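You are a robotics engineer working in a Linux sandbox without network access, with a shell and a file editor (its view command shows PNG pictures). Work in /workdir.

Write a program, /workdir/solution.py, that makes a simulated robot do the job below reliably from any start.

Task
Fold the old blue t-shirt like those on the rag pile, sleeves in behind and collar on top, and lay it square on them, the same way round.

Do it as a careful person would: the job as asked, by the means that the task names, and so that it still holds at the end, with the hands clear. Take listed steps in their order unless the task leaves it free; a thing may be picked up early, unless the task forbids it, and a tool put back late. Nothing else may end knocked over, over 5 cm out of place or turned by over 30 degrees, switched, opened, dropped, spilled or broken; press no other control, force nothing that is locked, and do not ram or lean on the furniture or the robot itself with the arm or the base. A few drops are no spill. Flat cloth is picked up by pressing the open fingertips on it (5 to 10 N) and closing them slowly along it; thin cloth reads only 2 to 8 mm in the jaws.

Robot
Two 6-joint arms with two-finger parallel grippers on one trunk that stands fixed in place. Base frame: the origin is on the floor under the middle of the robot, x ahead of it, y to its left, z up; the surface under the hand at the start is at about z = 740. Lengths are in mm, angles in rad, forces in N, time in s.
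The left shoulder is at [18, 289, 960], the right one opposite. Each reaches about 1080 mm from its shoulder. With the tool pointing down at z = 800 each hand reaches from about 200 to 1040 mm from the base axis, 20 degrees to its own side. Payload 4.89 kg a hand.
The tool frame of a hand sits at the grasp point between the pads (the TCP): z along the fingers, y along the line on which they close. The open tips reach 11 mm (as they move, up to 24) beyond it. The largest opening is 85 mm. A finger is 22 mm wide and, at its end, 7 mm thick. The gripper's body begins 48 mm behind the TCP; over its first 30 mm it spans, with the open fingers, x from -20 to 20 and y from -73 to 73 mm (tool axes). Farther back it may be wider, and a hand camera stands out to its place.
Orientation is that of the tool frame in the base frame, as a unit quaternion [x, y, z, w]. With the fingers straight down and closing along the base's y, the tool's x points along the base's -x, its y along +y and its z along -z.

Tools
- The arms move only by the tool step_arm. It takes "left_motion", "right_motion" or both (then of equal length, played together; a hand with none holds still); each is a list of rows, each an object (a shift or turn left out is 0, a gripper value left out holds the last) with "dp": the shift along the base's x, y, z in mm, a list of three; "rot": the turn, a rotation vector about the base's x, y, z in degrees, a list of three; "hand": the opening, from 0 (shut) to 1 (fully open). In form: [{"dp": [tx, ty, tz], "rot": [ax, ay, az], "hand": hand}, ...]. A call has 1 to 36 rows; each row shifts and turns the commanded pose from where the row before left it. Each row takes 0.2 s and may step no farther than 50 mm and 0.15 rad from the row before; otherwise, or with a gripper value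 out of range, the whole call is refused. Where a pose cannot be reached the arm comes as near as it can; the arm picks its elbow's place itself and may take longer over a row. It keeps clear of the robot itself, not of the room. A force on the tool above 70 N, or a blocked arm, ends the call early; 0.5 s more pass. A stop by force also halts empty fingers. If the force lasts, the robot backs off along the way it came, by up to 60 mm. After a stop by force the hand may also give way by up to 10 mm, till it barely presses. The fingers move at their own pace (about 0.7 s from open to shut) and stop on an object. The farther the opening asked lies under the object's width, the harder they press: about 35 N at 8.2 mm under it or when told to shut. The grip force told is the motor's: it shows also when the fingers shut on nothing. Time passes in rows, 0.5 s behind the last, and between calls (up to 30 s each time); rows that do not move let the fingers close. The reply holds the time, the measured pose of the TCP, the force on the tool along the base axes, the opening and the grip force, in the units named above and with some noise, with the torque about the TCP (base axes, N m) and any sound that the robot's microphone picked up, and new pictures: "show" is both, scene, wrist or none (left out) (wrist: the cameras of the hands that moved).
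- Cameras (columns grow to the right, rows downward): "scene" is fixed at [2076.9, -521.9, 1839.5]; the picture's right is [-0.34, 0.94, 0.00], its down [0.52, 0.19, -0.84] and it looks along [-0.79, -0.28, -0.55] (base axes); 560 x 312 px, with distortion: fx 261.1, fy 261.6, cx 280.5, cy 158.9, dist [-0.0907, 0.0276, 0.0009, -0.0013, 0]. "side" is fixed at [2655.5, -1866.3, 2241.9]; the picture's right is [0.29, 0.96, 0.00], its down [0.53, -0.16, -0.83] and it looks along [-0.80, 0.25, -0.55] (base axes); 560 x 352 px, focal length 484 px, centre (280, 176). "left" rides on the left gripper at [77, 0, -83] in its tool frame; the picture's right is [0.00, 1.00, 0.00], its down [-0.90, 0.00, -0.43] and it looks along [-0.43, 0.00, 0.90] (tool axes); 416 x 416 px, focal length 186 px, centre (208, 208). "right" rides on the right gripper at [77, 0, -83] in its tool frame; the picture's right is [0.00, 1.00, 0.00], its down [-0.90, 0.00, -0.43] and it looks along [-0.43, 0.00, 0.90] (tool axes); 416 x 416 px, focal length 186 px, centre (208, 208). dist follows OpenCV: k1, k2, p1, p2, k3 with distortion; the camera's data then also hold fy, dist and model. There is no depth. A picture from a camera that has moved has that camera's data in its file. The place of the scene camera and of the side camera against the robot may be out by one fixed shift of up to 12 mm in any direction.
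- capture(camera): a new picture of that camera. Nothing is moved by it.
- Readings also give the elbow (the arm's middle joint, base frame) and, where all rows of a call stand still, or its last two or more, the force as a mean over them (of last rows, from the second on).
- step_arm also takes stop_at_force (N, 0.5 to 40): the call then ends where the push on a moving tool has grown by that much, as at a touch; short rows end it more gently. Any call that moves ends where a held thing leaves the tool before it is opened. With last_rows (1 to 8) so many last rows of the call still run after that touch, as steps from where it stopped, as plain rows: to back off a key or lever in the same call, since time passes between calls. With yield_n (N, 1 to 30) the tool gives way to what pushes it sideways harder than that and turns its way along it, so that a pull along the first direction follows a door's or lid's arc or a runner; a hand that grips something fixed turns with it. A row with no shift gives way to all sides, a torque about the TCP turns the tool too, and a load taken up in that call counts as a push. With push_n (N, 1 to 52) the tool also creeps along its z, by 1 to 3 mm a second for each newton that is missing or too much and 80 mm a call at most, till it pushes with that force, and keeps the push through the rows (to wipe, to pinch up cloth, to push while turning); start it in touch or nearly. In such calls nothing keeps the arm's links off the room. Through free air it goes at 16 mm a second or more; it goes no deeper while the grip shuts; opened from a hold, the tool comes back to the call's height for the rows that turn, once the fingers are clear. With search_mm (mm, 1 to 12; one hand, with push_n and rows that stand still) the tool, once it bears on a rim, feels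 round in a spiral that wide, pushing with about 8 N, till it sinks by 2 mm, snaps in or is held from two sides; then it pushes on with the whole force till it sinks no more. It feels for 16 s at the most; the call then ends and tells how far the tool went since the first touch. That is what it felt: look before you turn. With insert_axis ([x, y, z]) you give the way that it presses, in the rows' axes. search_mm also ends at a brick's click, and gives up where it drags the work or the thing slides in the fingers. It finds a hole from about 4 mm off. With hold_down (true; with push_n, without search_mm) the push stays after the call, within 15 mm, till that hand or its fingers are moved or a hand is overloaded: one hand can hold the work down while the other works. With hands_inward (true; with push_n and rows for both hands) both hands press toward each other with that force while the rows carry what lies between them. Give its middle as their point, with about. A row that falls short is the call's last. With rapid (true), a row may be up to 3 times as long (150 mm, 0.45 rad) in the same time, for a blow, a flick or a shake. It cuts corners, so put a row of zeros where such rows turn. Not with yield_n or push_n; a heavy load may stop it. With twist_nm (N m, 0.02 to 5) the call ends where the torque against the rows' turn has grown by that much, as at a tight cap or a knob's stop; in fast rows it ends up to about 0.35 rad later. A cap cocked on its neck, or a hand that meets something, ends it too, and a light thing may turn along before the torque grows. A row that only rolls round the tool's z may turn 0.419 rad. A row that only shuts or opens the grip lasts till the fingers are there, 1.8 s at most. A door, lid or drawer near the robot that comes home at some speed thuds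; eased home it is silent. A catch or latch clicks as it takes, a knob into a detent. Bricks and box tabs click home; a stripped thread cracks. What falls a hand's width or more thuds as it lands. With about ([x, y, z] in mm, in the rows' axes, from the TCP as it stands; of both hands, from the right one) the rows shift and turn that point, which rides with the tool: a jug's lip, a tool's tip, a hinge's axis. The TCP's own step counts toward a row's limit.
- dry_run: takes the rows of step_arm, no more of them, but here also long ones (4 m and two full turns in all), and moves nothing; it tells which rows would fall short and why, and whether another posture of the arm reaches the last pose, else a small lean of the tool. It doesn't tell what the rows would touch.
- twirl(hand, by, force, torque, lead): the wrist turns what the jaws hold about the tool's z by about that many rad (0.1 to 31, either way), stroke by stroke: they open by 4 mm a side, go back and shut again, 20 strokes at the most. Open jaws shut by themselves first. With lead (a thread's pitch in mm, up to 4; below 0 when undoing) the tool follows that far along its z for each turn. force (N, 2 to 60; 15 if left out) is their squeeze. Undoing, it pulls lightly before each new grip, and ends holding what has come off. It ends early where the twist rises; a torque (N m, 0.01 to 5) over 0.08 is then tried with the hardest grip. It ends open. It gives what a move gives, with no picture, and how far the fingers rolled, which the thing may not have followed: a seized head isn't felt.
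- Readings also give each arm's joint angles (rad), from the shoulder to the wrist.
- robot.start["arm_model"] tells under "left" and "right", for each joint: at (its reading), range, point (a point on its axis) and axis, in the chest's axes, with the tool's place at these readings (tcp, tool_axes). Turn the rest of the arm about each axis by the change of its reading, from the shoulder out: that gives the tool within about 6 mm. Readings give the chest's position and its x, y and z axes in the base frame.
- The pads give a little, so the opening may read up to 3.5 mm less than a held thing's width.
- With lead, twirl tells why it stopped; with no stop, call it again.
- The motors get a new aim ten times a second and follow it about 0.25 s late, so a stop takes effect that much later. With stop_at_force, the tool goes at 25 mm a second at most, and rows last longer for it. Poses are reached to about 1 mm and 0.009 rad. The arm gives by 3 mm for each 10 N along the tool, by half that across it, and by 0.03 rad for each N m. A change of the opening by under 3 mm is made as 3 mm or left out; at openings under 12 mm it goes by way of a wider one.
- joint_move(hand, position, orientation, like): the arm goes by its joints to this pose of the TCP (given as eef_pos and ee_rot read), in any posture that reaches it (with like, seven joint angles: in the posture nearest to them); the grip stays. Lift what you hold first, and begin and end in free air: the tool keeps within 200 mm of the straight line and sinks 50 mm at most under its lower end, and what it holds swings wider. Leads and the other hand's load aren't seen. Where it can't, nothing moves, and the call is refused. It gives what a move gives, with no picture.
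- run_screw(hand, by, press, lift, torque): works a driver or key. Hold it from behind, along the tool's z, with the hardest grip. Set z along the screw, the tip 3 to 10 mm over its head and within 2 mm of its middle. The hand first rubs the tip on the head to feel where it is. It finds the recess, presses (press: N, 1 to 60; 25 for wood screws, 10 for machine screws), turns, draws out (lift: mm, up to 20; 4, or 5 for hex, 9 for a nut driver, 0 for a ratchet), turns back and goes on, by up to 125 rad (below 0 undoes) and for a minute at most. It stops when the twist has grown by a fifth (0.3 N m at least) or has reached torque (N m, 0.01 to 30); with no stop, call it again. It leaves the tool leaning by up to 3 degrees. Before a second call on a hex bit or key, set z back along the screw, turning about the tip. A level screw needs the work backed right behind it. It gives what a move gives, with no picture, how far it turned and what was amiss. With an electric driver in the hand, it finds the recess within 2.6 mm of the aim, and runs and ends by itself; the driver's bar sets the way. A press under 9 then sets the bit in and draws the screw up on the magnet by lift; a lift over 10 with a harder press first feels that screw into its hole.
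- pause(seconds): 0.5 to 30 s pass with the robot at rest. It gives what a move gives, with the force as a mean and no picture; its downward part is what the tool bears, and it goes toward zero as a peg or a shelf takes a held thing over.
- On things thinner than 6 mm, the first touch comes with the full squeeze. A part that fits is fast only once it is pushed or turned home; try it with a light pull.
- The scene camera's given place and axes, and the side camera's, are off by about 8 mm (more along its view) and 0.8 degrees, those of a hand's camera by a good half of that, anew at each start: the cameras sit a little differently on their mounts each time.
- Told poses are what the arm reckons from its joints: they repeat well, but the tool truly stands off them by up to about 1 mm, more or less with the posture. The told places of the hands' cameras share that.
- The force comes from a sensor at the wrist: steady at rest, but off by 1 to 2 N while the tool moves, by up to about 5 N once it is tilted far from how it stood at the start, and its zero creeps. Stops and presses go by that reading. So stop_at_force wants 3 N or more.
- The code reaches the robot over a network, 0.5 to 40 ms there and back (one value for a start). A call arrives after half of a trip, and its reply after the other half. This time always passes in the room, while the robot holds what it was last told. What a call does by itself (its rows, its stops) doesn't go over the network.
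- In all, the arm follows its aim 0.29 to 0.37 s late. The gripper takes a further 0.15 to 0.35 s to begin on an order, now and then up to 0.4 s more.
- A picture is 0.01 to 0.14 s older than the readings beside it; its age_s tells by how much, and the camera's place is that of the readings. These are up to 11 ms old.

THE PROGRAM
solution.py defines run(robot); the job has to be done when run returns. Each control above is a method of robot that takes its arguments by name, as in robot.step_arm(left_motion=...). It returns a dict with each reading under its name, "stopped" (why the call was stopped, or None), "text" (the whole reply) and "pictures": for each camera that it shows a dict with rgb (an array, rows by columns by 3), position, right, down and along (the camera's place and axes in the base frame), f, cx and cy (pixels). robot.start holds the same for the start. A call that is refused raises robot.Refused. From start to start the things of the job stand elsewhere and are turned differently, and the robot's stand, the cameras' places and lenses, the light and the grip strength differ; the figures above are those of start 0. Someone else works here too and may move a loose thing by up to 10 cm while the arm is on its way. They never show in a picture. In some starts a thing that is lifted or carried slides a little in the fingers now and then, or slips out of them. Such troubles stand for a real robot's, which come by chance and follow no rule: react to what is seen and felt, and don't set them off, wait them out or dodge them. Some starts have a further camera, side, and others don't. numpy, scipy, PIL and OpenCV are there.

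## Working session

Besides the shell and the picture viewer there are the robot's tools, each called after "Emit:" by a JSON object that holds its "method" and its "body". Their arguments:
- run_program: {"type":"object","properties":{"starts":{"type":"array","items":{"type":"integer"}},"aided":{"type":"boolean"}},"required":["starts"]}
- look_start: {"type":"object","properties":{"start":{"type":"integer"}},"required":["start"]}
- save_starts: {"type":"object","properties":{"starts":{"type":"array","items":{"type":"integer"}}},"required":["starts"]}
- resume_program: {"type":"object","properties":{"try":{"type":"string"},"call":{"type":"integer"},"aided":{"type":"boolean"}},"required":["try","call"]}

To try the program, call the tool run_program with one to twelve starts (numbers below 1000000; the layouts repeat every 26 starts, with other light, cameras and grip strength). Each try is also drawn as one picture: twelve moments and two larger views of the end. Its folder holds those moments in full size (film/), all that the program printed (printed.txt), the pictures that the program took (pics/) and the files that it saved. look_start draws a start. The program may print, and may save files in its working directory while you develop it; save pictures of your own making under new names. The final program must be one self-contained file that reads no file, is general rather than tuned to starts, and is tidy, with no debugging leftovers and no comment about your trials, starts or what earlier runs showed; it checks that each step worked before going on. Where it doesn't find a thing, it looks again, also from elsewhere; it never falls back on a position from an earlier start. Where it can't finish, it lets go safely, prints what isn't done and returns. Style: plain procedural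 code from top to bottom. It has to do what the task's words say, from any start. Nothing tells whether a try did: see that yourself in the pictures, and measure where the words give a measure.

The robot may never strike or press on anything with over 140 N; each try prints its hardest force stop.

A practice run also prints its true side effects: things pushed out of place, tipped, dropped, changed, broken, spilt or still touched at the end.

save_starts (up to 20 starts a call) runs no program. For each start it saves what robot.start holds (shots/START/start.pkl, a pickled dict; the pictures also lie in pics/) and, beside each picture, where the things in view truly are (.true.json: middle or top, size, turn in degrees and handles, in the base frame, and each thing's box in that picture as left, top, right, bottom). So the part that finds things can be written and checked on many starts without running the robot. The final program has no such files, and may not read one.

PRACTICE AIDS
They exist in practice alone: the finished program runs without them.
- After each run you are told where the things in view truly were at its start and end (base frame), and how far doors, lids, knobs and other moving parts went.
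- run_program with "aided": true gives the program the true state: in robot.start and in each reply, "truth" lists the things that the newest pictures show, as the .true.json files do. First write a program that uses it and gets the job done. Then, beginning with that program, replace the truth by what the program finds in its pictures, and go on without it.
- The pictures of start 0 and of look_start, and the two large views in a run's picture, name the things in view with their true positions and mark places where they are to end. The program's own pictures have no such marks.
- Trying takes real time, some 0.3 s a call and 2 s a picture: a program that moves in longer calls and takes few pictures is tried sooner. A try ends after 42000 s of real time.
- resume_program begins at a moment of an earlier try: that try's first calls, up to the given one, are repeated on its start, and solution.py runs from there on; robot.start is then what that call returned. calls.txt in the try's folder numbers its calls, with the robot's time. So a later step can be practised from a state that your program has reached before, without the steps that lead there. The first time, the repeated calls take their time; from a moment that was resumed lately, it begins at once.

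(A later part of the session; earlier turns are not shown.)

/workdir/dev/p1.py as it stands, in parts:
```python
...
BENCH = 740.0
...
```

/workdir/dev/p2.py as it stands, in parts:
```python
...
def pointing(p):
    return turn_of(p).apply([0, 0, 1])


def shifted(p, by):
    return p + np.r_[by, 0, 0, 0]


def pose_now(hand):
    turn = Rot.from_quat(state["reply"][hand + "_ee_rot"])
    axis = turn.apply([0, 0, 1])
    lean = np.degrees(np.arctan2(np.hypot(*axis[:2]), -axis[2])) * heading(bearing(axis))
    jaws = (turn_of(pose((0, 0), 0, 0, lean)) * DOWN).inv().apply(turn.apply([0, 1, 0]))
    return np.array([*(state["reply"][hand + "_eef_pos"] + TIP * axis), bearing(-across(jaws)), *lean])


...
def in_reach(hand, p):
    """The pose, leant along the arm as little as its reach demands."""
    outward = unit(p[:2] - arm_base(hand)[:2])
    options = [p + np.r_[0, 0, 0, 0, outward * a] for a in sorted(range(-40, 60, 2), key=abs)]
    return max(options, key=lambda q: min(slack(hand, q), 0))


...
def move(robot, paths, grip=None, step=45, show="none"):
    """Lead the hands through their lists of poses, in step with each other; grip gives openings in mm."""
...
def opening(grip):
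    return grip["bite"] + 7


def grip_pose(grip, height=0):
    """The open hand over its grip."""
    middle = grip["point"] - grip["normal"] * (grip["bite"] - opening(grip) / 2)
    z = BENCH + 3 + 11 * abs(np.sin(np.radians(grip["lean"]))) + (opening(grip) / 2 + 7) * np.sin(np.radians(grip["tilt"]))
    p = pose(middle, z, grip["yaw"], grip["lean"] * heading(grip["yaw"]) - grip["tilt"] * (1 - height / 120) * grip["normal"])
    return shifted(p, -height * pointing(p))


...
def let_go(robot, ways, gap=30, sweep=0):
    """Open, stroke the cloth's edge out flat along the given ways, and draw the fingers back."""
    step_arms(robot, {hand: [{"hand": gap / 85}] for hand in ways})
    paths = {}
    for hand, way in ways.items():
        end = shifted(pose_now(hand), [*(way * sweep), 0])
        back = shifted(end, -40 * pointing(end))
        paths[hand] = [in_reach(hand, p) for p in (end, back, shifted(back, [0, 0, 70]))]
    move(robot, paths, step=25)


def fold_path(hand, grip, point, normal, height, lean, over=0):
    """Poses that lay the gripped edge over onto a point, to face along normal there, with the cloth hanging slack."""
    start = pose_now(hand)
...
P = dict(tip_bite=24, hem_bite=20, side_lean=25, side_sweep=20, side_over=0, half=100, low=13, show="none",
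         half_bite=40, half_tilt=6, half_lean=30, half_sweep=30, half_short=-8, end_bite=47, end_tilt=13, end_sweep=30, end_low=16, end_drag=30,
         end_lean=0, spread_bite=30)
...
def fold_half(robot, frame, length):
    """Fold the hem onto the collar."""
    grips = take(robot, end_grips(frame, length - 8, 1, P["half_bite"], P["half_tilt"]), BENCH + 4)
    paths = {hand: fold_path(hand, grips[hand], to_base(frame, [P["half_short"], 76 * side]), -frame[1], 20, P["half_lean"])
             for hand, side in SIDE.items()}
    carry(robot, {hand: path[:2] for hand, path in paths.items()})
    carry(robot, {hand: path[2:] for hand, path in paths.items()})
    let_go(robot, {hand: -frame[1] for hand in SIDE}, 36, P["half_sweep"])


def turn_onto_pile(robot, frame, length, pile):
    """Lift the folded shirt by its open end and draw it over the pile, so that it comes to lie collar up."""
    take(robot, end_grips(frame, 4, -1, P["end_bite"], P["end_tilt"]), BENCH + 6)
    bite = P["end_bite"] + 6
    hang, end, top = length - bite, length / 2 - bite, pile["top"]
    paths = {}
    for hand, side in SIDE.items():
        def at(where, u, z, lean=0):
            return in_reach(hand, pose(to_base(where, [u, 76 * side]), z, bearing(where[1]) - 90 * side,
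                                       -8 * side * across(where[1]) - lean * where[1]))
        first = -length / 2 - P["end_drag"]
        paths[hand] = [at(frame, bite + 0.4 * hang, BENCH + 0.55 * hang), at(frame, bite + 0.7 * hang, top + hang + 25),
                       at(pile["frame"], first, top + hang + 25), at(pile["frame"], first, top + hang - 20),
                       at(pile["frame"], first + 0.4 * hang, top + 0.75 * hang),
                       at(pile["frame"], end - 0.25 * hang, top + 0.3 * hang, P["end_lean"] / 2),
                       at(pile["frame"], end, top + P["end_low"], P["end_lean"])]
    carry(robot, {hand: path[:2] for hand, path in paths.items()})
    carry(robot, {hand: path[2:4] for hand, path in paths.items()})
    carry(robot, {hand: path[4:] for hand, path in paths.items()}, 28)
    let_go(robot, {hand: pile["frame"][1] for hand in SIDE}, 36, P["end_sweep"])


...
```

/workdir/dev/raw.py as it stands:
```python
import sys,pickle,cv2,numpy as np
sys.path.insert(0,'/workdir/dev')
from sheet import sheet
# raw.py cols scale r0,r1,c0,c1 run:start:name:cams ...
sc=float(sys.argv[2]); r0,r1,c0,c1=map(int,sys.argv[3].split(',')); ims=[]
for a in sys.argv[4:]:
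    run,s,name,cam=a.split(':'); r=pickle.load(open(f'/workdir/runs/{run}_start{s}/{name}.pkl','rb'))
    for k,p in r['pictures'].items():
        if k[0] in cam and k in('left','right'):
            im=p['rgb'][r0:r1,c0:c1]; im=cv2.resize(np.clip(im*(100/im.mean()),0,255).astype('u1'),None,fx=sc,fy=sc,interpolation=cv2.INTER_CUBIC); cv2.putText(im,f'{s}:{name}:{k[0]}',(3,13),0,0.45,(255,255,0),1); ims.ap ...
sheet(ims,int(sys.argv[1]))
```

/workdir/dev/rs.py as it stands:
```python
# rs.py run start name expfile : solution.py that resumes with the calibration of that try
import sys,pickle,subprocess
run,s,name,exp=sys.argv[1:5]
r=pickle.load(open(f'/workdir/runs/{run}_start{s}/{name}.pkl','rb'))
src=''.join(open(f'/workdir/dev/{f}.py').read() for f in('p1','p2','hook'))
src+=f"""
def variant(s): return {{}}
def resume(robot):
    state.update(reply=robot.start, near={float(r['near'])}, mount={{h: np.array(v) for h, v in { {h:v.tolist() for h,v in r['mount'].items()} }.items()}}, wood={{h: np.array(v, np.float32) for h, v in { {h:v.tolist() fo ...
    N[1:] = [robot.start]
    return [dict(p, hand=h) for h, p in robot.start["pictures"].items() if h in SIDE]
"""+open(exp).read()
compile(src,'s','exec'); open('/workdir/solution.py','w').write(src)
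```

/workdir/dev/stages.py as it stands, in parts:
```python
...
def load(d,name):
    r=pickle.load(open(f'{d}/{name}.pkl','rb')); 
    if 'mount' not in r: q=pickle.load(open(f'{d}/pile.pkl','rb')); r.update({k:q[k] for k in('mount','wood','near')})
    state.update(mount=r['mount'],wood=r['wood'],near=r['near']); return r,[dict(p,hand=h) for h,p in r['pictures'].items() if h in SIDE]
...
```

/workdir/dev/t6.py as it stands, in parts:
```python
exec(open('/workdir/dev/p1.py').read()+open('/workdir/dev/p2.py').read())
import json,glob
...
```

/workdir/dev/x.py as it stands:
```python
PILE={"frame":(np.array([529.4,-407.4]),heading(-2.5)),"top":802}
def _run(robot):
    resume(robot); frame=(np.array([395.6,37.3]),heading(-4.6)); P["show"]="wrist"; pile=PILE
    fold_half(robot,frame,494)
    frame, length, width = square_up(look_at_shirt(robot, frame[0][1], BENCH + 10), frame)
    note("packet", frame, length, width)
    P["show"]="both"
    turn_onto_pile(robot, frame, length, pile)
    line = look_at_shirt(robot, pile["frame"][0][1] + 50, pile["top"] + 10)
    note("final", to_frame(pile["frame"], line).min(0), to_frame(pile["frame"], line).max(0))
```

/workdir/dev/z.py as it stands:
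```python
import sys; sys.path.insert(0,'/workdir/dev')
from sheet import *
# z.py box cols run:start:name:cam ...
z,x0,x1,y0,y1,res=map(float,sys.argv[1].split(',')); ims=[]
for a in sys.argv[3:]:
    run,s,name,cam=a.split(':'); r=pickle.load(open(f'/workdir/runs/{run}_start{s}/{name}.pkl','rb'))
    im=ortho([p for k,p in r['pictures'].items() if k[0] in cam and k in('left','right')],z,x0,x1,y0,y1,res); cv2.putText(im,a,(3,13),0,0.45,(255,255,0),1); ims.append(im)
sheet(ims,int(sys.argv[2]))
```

View /workdir/dev/m1.png

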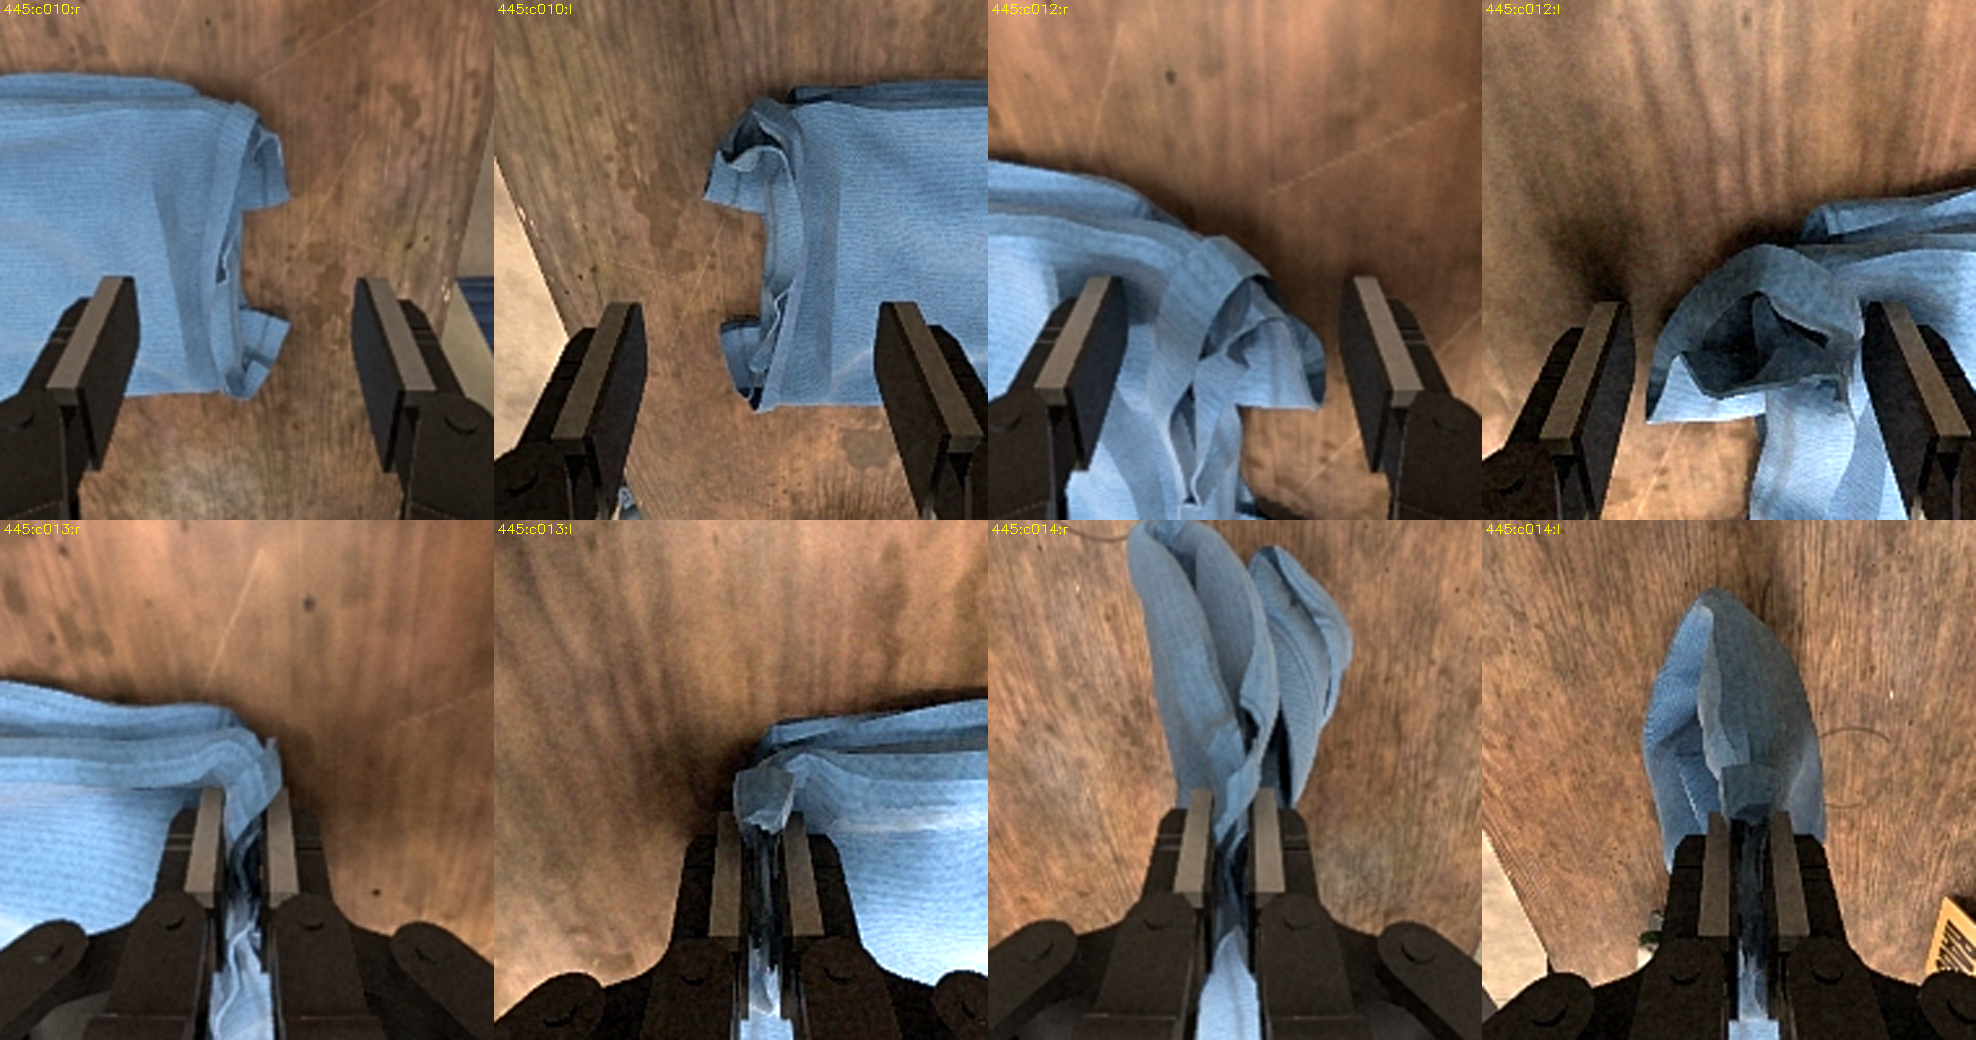

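View /workdir/dev/m2.png

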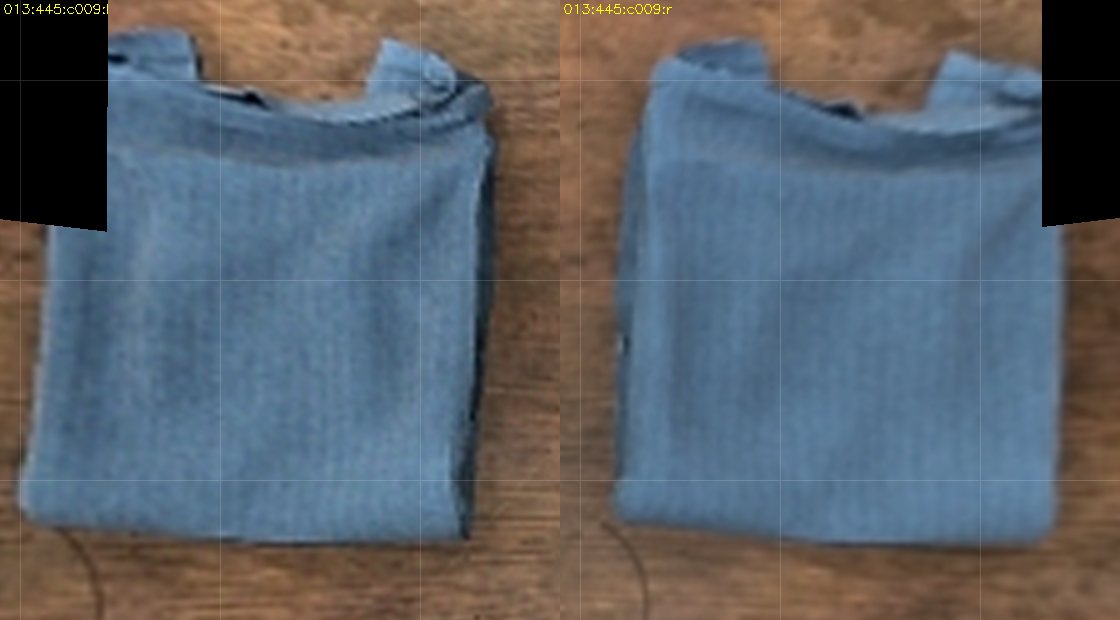

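View /workdir/dev/m.png

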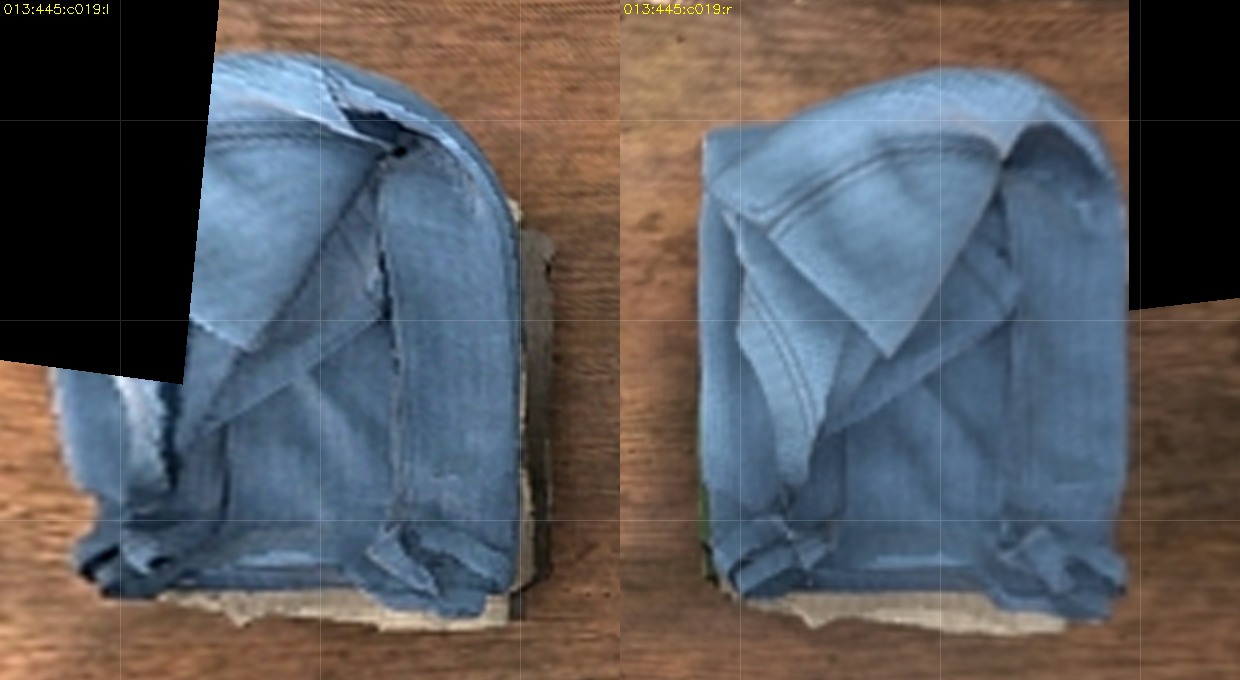

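```bash
cd /workdir; python3 - <<'EOF'
s=open('dev/p2.py').read()
s=s.replace('''    z = BENCH + 3 + 11 * abs(np.sin(np.radians(grip["lean"]))) + (opening(grip) / 2 + 7) * np.sin(np.radians(grip["tilt"]))
''','''    corner = 11 * abs(np.sin(np.radians(grip["lean"]))) + (opening(grip) / 2 + 7) * np.sin(np.radians(grip["tilt"]))
    z = BENCH + 3 + corner - 13 * (opening(grip) / 85) ** 2
''')
s=s.replace('half_short=-8','half_short=18')
open('dev/p2.py','w').write(s)
EOF
python3 dev/rs.py 010 445 strip dev/x.py
```

```text
(no output)
```

Emit:
{"method": "resume_program", "body": {"try": "010_start445", "call": 44, "aided": true}}

```text
start 445: the program ran to its end; ended at 142 s after 19 calls; force stops 0; side effects: none; picture: runs/014_start445/film.png
truly, at the start (base frame, mm): blue t-shirt middle [493.0, -52.0, 753.0], its own corners (two of the hem, then the upper outer ends) [[459.0, 84.0, 742.0], [445.0, -88.0, 741.0], [597.0, -201.0, 741.0], [554.0, 169.0, 742.0]], the middle of its top edge [645.0, -21.0, 758.0], 44% lying open; folded white t-shirt middle [530.0, -405.0, 792.0], turned -94.0 degrees; folded green t-shirt middle [532.0, -414.0, 771.0], turned -93.0 degrees; folded grey t-shirt middle [538.0, -410.0, 750.0], turned -95.0 degrees; cardboard sign middle [815.0, -385.0, 772.0], turned -90.0 degrees
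truly, at the end (base frame, mm): blue t-shirt middle [521.0, -406.0, 814.0], its own corners (two of the hem, then the upper outer ends) [[615.0, -354.0, 838.0], [616.0, -459.0, 836.0], [539.0, -359.0, 809.0], [532.0, -452.0, 815.0]], the middle of its top edge [622.0, -410.0, 819.0], 27% lying open; folded white t-shirt middle [530.0, -405.0, 792.0], turned -94.0 degrees; folded green t-shirt middle [532.0, -414.0, 771.0], turned -93.0 degrees; folded grey t-shirt middle [538.0, -410.0, 750.0], turned -95.0 degrees; cardboard sign middle [815.0, -385.0, 772.0], turned -90.0 degrees
```

```bash
cd /workdir; R=014; cat runs/${R}_start445/log.txt | cut -c1-200; python3 dev/raw.py 6 1.7 130,330,110,300 $R:445:c010:lr $R:445:c012:lr $R:445:c013:lr $R:445:c014:lr $R:445:c015:lr $R:445:c016:lr; cp dev/m.png dev/m1.png;  python3 dev/z.py 820,340,680,-560,-250,0.5 2 $R:445:c019:l $R:445:c019:r
```

```text
{'tip_bite': 24, 'hem_bite': 20, 'side_lean': 25, 'side_sweep': 20, 'side_over': 0, 'half': 100, 'low': 13, 'show': 'none', 'half_bite': 40, 'half_tilt': 6, 'half_lean': 30, 'half_sweep': 30, 'half_sh
1 fold_half/take t=102.5 real=9 l[871, 96, 886] F0.1 gap47.1 g0 r[856, -96, 886] F0.9 gap47.7 g0 
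2 fold_half/take t=104.5 real=17 l[867, 78, 768] F0.3 gap47.1 g0 r[864, -80, 768] F0.9 gap47.7 g0 
3 fold_half/take t=105.8 real=31 l[867, 78, 765] F7.3 gap47.7 g1 r[864, -79, 765] F5.2 gap48.0 g1 
4 fold_half/take t=107.9 real=65 l[844, 80, 768] F13.4 gap4.7 g41 r[843, -77, 768] F9.6 gap4.3 g41 
5 fold_half/carry t=110.8 real=110 l[647, 96, 962] F-0.1 gap4.7 g41 r[640, -60, 969] F0.6 gap4.0 g41 
6 fold_half/carry t=113.1 real=151 l[450, 112, 788] F1.9 gap4.7 g41 r[437, -46, 787] F0.7 gap4.0 g41 
7 fold_half/let_go t=114.5 real=173 l[450, 112, 787] F1.2 gap35.6 g0 r[437, -46, 787] F0.7 gap36.0 g0 
8 fold_half/let_go t=116.7 real=189 l[404, 121, 893] F0.7 gap35.6 g0 r[390, -48, 892] F0.9 gap36.0 g0 
9 _run/look_at_shirt t=119.0 real=192 l[620, 148, 1133] F0.1 gap85.2 g0 r[620, -73, 1133] F0.1 gap85.2 g0 
## packet (array([399.3,  36.8]), -4.2) 242.72 213.89
10 turn_onto_pile/take t=121.4 real=195 l[429, 131, 890] F0.4 gap53.9 g0 r[416, -60, 890] F0.2 gap54.2 g0 
11 turn_onto_pile/take t=123.4 real=205 l[430, 114, 770] F1.2 gap53.9 g0 r[420, -44, 770] F1.9 gap54.2 g0 
12 turn_onto_pile/take t=124.7 real=220 l[430, 114, 768] F5.7 gap54.2 g2 r[420, -43, 768] F0.9 gap54.2 g0 
13 turn_onto_pile/take t=127.5 real=274 l[459, 110, 771] F15.4 gap8.7 g32 r[448, -45, 770] F10.2 gap7.1 g38 
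14 turn_onto_pile/carry t=130.3 real=331 l[588, 103, 1034] F-0.8 gap7.1 g25 r[578, -56, 1036] F-0.2 gap6.8 g36 
15 turn_onto_pile/carry t=134.2 real=403 l[382, -322, 996] F-0.2 gap7.1 g26 r[375, -480, 995] F0.6 gap6.8 g36 
16 turn_onto_pile/carry t=137.2 real=467 l[601, -330, 844] F3.4 gap7.8 g26 r[594, -489, 843] F3.6 gap6.8 g37 
17 turn_onto_pile/let_go t=138.7 real=497 l[601, -330, 842] F0.3 gap36.3 g0 r[594, -489, 842] F0.5 gap36.0 g0 
18 turn_onto_pile/let_go t=140.8 real=520 l[630, -324, 951] F-0.1 gap36.3 g0 r[624, -497, 952] F0.1 gap36.0 g0 
19 _run/look_at_shirt t=142.5 real=522 l[617, -244, 1134] F-0.4 gap85.2 g0 r[620, -468, 1134] F0.6 gap85.2 g0 
## final [-122.3 -107.8] [124.4 115.2]
```

View /workdir/dev/m1.png

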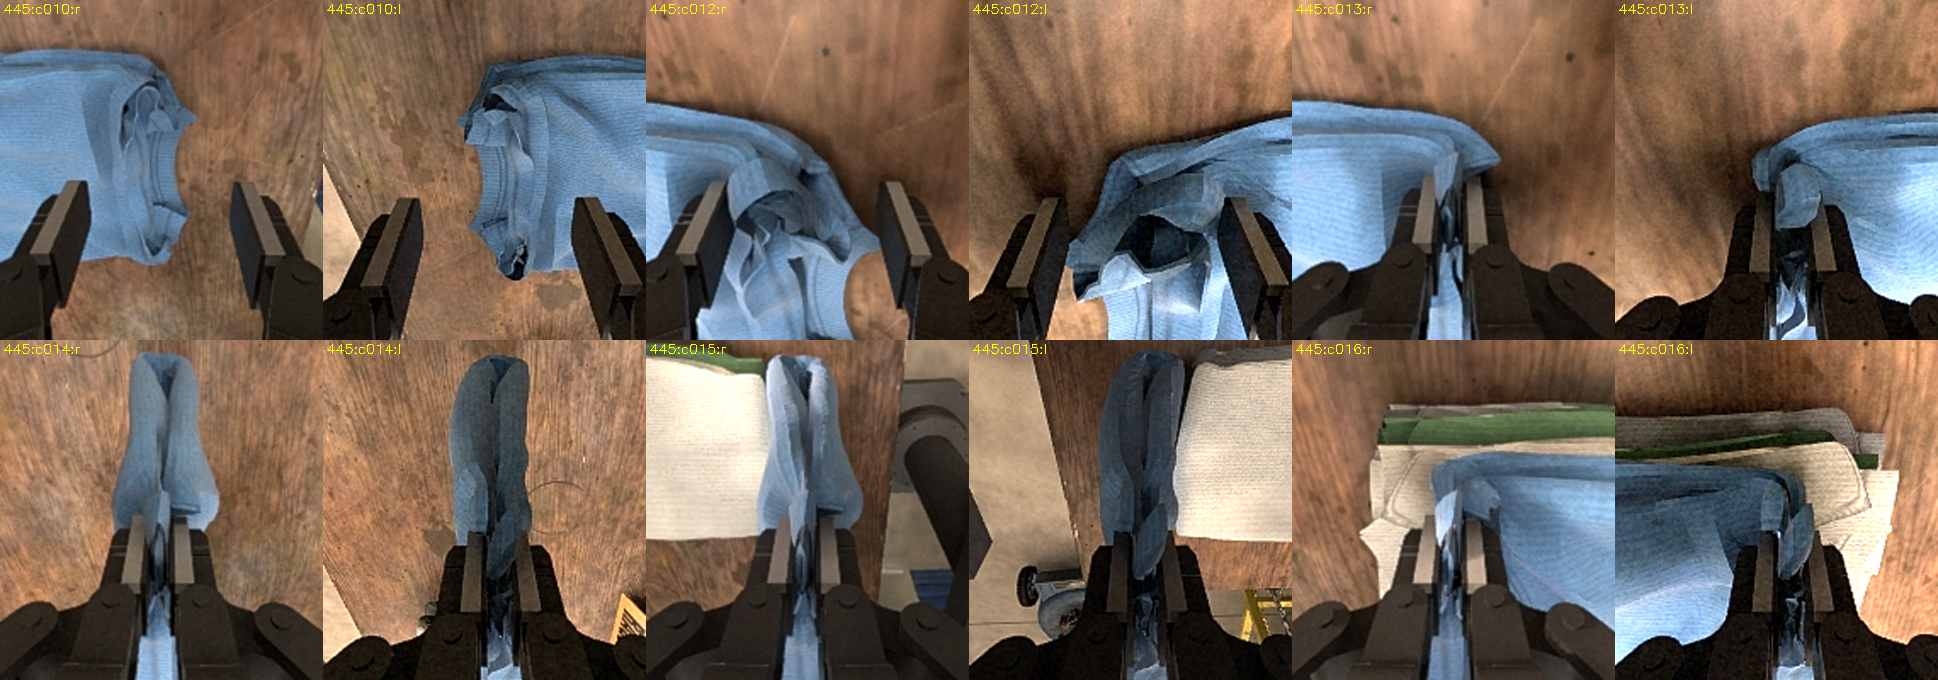

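View /workdir/dev/m.png

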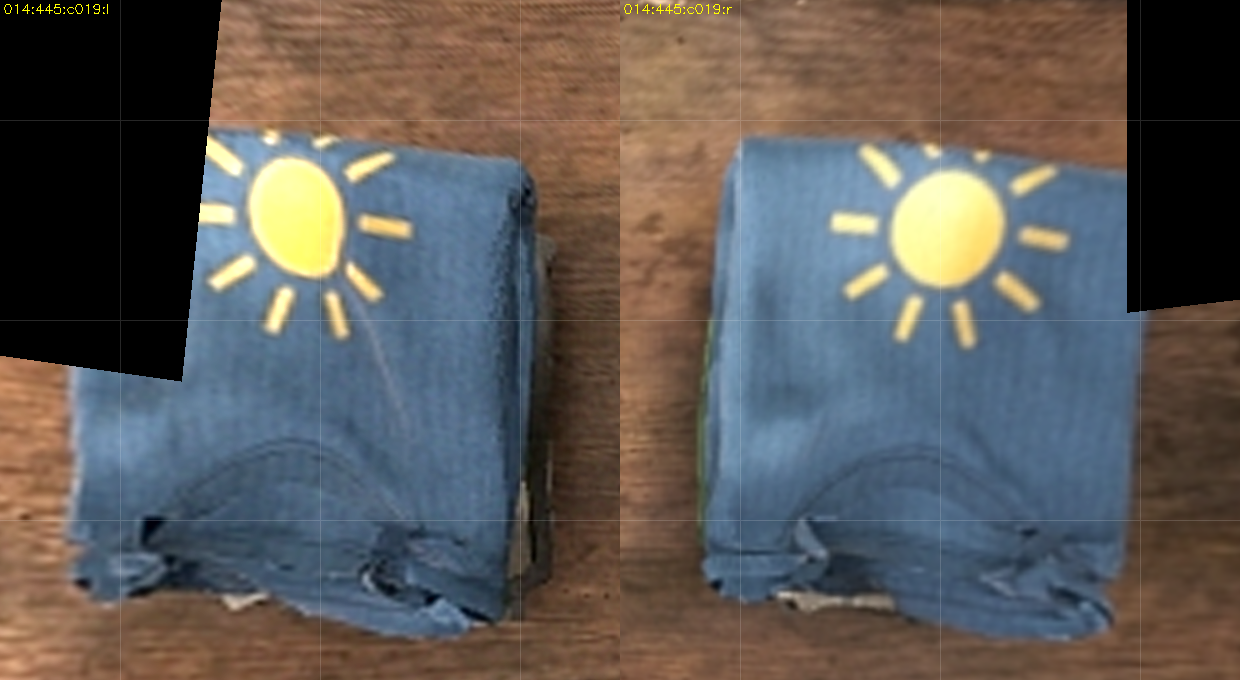

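```bash
cd /workdir; R=014; python3 dev/raw.py 2 5 110,250,130,300 $R:445:c019:lr; ls runs/014_start445/pics | tail; python3 - <<'EOF'
import pickle
r=pickle.load(open('/workdir/runs/014_start445/c019.pkl','rb')); print(r['truth'])
EOF
```

```text
081_left.json
081_left.png
081_right.json
081_right.png
081_scene.json
081_scene.png
084_left.json
084_left.png
084_right.json
084_right.png
[{'name': 'blue t-shirt', 'centre': [521.0, -406.0, 814.0], 'corners': [[411.0, -500.0, 814.0], [635.0, -509.0, 819.0], [650.0, -313.0, 815.0], [430.0, -296.0, 826.0]], 'top_z': 843.0, 'own_corners': [[615.0, -354.0, 838.0], [616.0, -459.0, 836.0], [539.0, -359.0, 809.0], [532.0, -452.0, 815.0]], 'lies_open': 0.27, 'neck': [622.0, -410.0, 819.0]}, {'name': 'folded white t-shirt', 'centre': [530.0, -405.0, 792.0], 'size': [215.0, 244.0, 21.0], 'yaw': -94.0, 'tilt': 0, 'foot_top_z': [781.0, 802.0]}, {'name': 'folded green t-shirt', 'centre': [532.0, -414.0, 771.0], 'size': [215.0, 244.0, 21.0], 'yaw': -93.0, 'tilt': 0, 'foot_top_z': [759.0, 783.0]}, {'name': 'folded grey t-shirt', 'centre': [538.0, -410.0, 750.0], 'size': [215.0, 244.0, 21.0], 'yaw': -95.0, 'tilt': 0, 'foot_top_z': [738.0, 762.0]}, {'name': 'cardboard sign', 'centre': [815.0, -385.0, 772.0], 'size': [160.0, 66.0, 65.0], 'yaw': -90.0, 'tilt': 0, 'foot_top_z': [740.0, 805.0]}]
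```

View /workdir/dev/m.png

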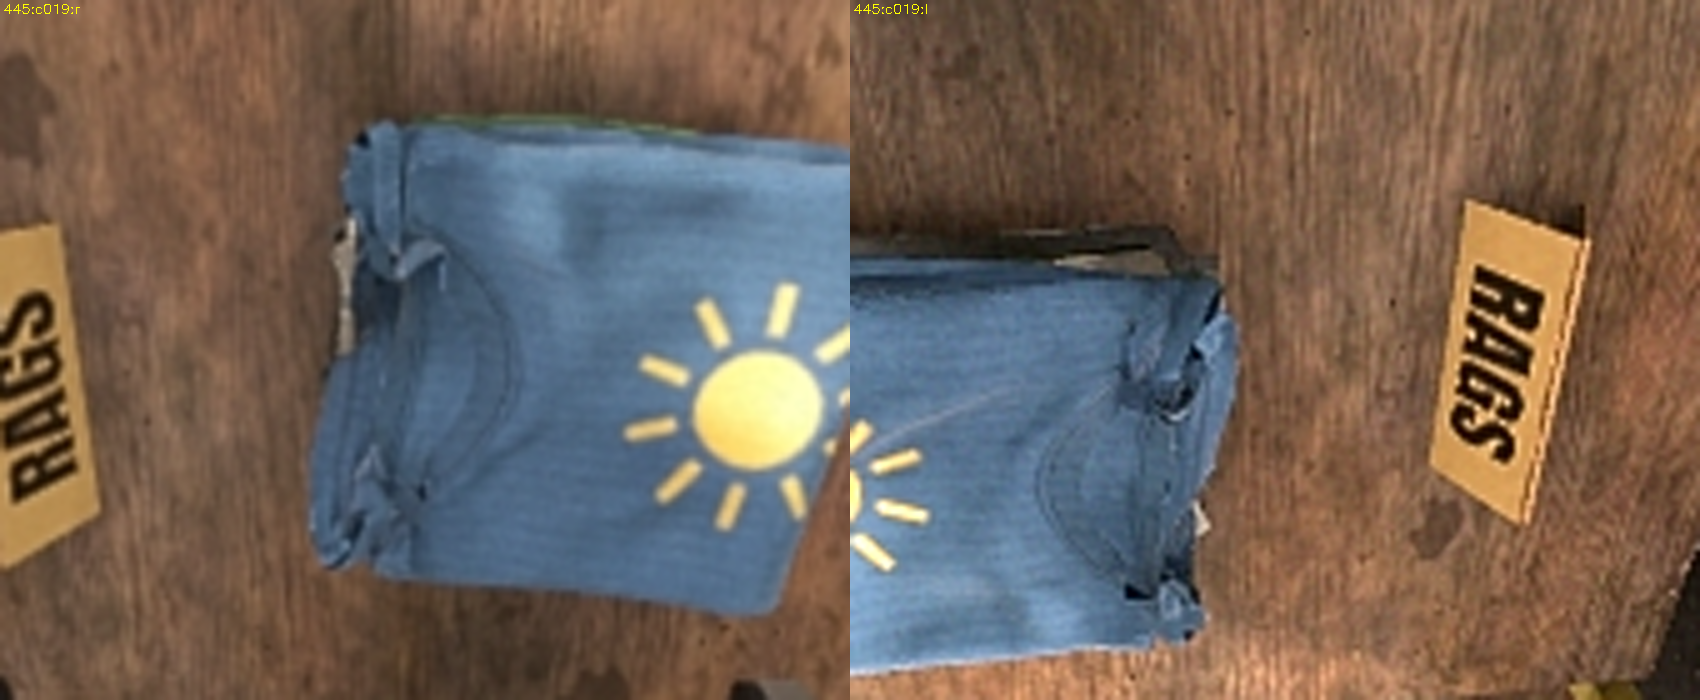

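```bash
cd /workdir; python3 - <<'EOF'
s=open('dev/p2.py').read()
s=s.replace('36, P["half_sweep"]','P["half_gap"], P["half_sweep"]').replace('36, P["end_sweep"]','P["end_gap"], P["end_sweep"]')
s=s.replace('half_sweep=30','half_sweep=60, half_gap=26').replace('end_sweep=30','end_sweep=65, end_gap=26')
s=s.replace('''    paths = {}
    for hand, way in ways.items():
        end = shifted(pose_now(hand), [*(way * sweep), 0])
        back = shifted(end, -40 * pointing(end))
        paths[hand] = [in_reach(hand, p) for p in (end, back, shifted(back, [0, 0, 70]))]
    move(robot, paths, step=25)
''','''    paths = {}
    for hand, way in ways.items():
        end = shifted(pose_now(hand), [*(way * sweep), 0])
        back = shifted(end, -40 * pointing(end))
        paths[hand] = [in_reach(hand, p) for p in (end, back, shifted(back, [0, 0, 70]))]
    if P["show"] != "none":
        move(robot, {h: p[:1] for h, p in paths.items()}, step=18, show="wrist")
        paths = {h: p[1:] for h, p in paths.items()}
    move(robot, paths, step=25, show=P["show"])
''')
s=s.replace('''for hand in ways})
    paths = {}''','''for hand in ways}, show=P["show"])
    paths = {}''')
open('dev/p2.py','w').write(s)
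EOF
sed -i 's/P\["show"\]="both"/pass/' dev/x.py; python3 dev/rs.py 010 445 strip dev/x.py
```

```text
(no output)
```

Emit:
{"method": "resume_program", "body": {"try": "010_start445", "call": 44, "aided": true}}

```text
start 445: the program ran to its end; ended at 144 s after 21 calls; force stops 0; side effects: none; picture: runs/015_start445/film.png
truly, at the start (base frame, mm): blue t-shirt middle [493.0, -52.0, 753.0], its own corners (two of the hem, then the upper outer ends) [[459.0, 84.0, 742.0], [445.0, -88.0, 741.0], [597.0, -201.0, 741.0], [554.0, 169.0, 742.0]], the middle of its top edge [645.0, -21.0, 758.0], 44% lying open; folded white t-shirt middle [530.0, -405.0, 792.0], turned -94.0 degrees; folded green t-shirt middle [532.0, -414.0, 771.0], turned -93.0 degrees; folded grey t-shirt middle [538.0, -410.0, 750.0], turned -95.0 degrees; cardboard sign middle [815.0, -385.0, 772.0], turned -90.0 degrees
truly, at the end (base frame, mm): blue t-shirt middle [546.0, -402.0, 814.0], its own corners (two of the hem, then the upper outer ends) [[674.0, -363.0, 806.0], [640.0, -472.0, 819.0], [565.0, -361.0, 810.0], [591.0, -437.0, 816.0]], the middle of its top edge [649.0, -422.0, 805.0], 28% lying open; folded white t-shirt middle [530.0, -405.0, 792.0], turned -94.0 degrees; folded green t-shirt middle [532.0, -414.0, 771.0], turned -93.0 degrees; folded grey t-shirt middle [538.0, -410.0, 750.0], turned -95.0 degrees; cardboard sign middle [815.0, -385.0, 772.0], turned -90.0 degrees
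```

```bash
cd /workdir; R=015; cat runs/${R}_start445/log.txt | cut -c1-200; python3 dev/raw.py 8 1.3 130,330,110,300 $R:445:c006:lr $R:445:c007:lr $R:445:c008:lr $R:445:c009:lr $R:445:c011:lr $R:445:c013:lr $R:445:c017:lr $R:445:c018:lr $R:445:c019:lr $R:445:c020:lr $R:445:c021:lr; cp dev/m.png dev/m1.png;  python3 dev/raw.py 2 5 110,250,130,300 $R:445:c021:lr
```

```text
{'tip_bite': 24, 'hem_bite': 20, 'side_lean': 25, 'side_sweep': 20, 'side_over': 0, 'half': 100, 'low': 13, 'show': 'none', 'half_bite': 40, 'half_tilt': 6, 'half_lean': 30, 'half_sweep': 60, 'half_ga
1 fold_half/take t=102.2 real=8 l[871, 96, 886] F0.4 gap47.1 g0 r[856, -96, 887] F0.8 gap47.7 g0 
2 fold_half/take t=104.2 real=16 l[867, 79, 767] F0.6 gap47.1 g0 r[866, -80, 767] F0.6 gap47.7 g0 
3 fold_half/take t=105.4 real=34 l[868, 79, 765] F6.1 gap47.1 g1 r[866, -80, 765] F6.8 gap48.0 g1 
4 fold_half/take t=107.5 real=73 l[845, 80, 769] F12.5 gap4.7 g41 r[844, -77, 768] F13.0 gap4.3 g41 
5 fold_half/carry t=110.3 real=123 l[647, 96, 963] F-0.5 gap4.7 g41 r[640, -61, 969] F0.1 gap4.3 g41 
6 fold_half/carry t=112.6 real=171 l[451, 112, 788] F1.2 gap4.7 g41 r[437, -46, 786] F1.1 gap4.3 g41 
7 fold_half/let_go t=113.9 real=192 l[450, 112, 787] F1.0 gap25.7 g0 r[437, -46, 786] F1.1 gap26.4 g0 
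8 fold_half/let_go t=115.4 real=211 l[390, 117, 788] F0.7 gap25.7 g0 r[378, -42, 787] F0.5 gap26.4 g0 
9 fold_half/let_go t=117.1 real=218 l[375, 124, 892] F0.3 gap25.7 g0 r[360, -46, 892] F0.1 gap26.4 g0 
10 _run/look_at_shirt t=119.4 real=221 l[620, 147, 1134] F-0.4 gap85.2 g0 r[620, -72, 1134] F-0.2 gap84.9 g0 
## packet (array([402.5,  37.7]), -5.0) 242.47 213.51
11 turn_onto_pile/take t=121.9 real=224 l[434, 132, 889] F0.4 gap54.2 g0 r[418, -60, 890] F0.9 gap53.9 g0 
12 turn_onto_pile/take t=123.9 real=234 l[430, 115, 771] F0.7 gap54.2 g0 r[422, -43, 770] F0.8 gap53.9 g0 
13 turn_onto_pile/take t=125.2 real=254 l[430, 114, 768] F3.5 gap54.2 g1 r[422, -43, 768] F3.1 gap53.9 g0 
14 turn_onto_pile/take t=127.3 real=298 l[457, 112, 771] F15.9 gap5.9 g30 r[449, -45, 770] F13.2 gap6.5 g33 
15 turn_onto_pile/carry t=130.0 real=358 l[595, 101, 1034] F-1.1 gap5.3 g27 r[580, -58, 1035] F-0.5 gap5.9 g32 
16 turn_onto_pile/carry t=133.9 real=428 l[382, -321, 995] F-0.1 gap5.3 g26 r[375, -480, 996] F0.0 gap5.9 g32 
17 turn_onto_pile/carry t=136.8 real=492 l[601, -331, 842] F0.6 gap5.3 g26 r[594, -490, 842] F3.8 gap6.5 g32 
18 turn_onto_pile/let_go t=138.3 real=523 l[601, -331, 842] F0.5 gap26.4 g0 r[594, -490, 841] F1.5 gap26.0 g0 
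19 turn_onto_pile/let_go t=140.1 real=554 l[663, -332, 842] F0.5 gap26.4 g0 r[659, -493, 841] F-0.1 gap26.4 g0 
20 turn_onto_pile/let_go t=141.8 real=582 l[664, -325, 950] F-0.4 gap26.4 g0 r[659, -498, 951] F-0.2 gap26.4 g0 
21 _run/look_at_shirt t=143.7 real=592 l[616, -244, 1133] F0.1 gap85.2 g0 r[620, -467, 1134] F-1.0 gap85.2 g0 
## final [-110.7 -110.5] [145.4 122.3]
```

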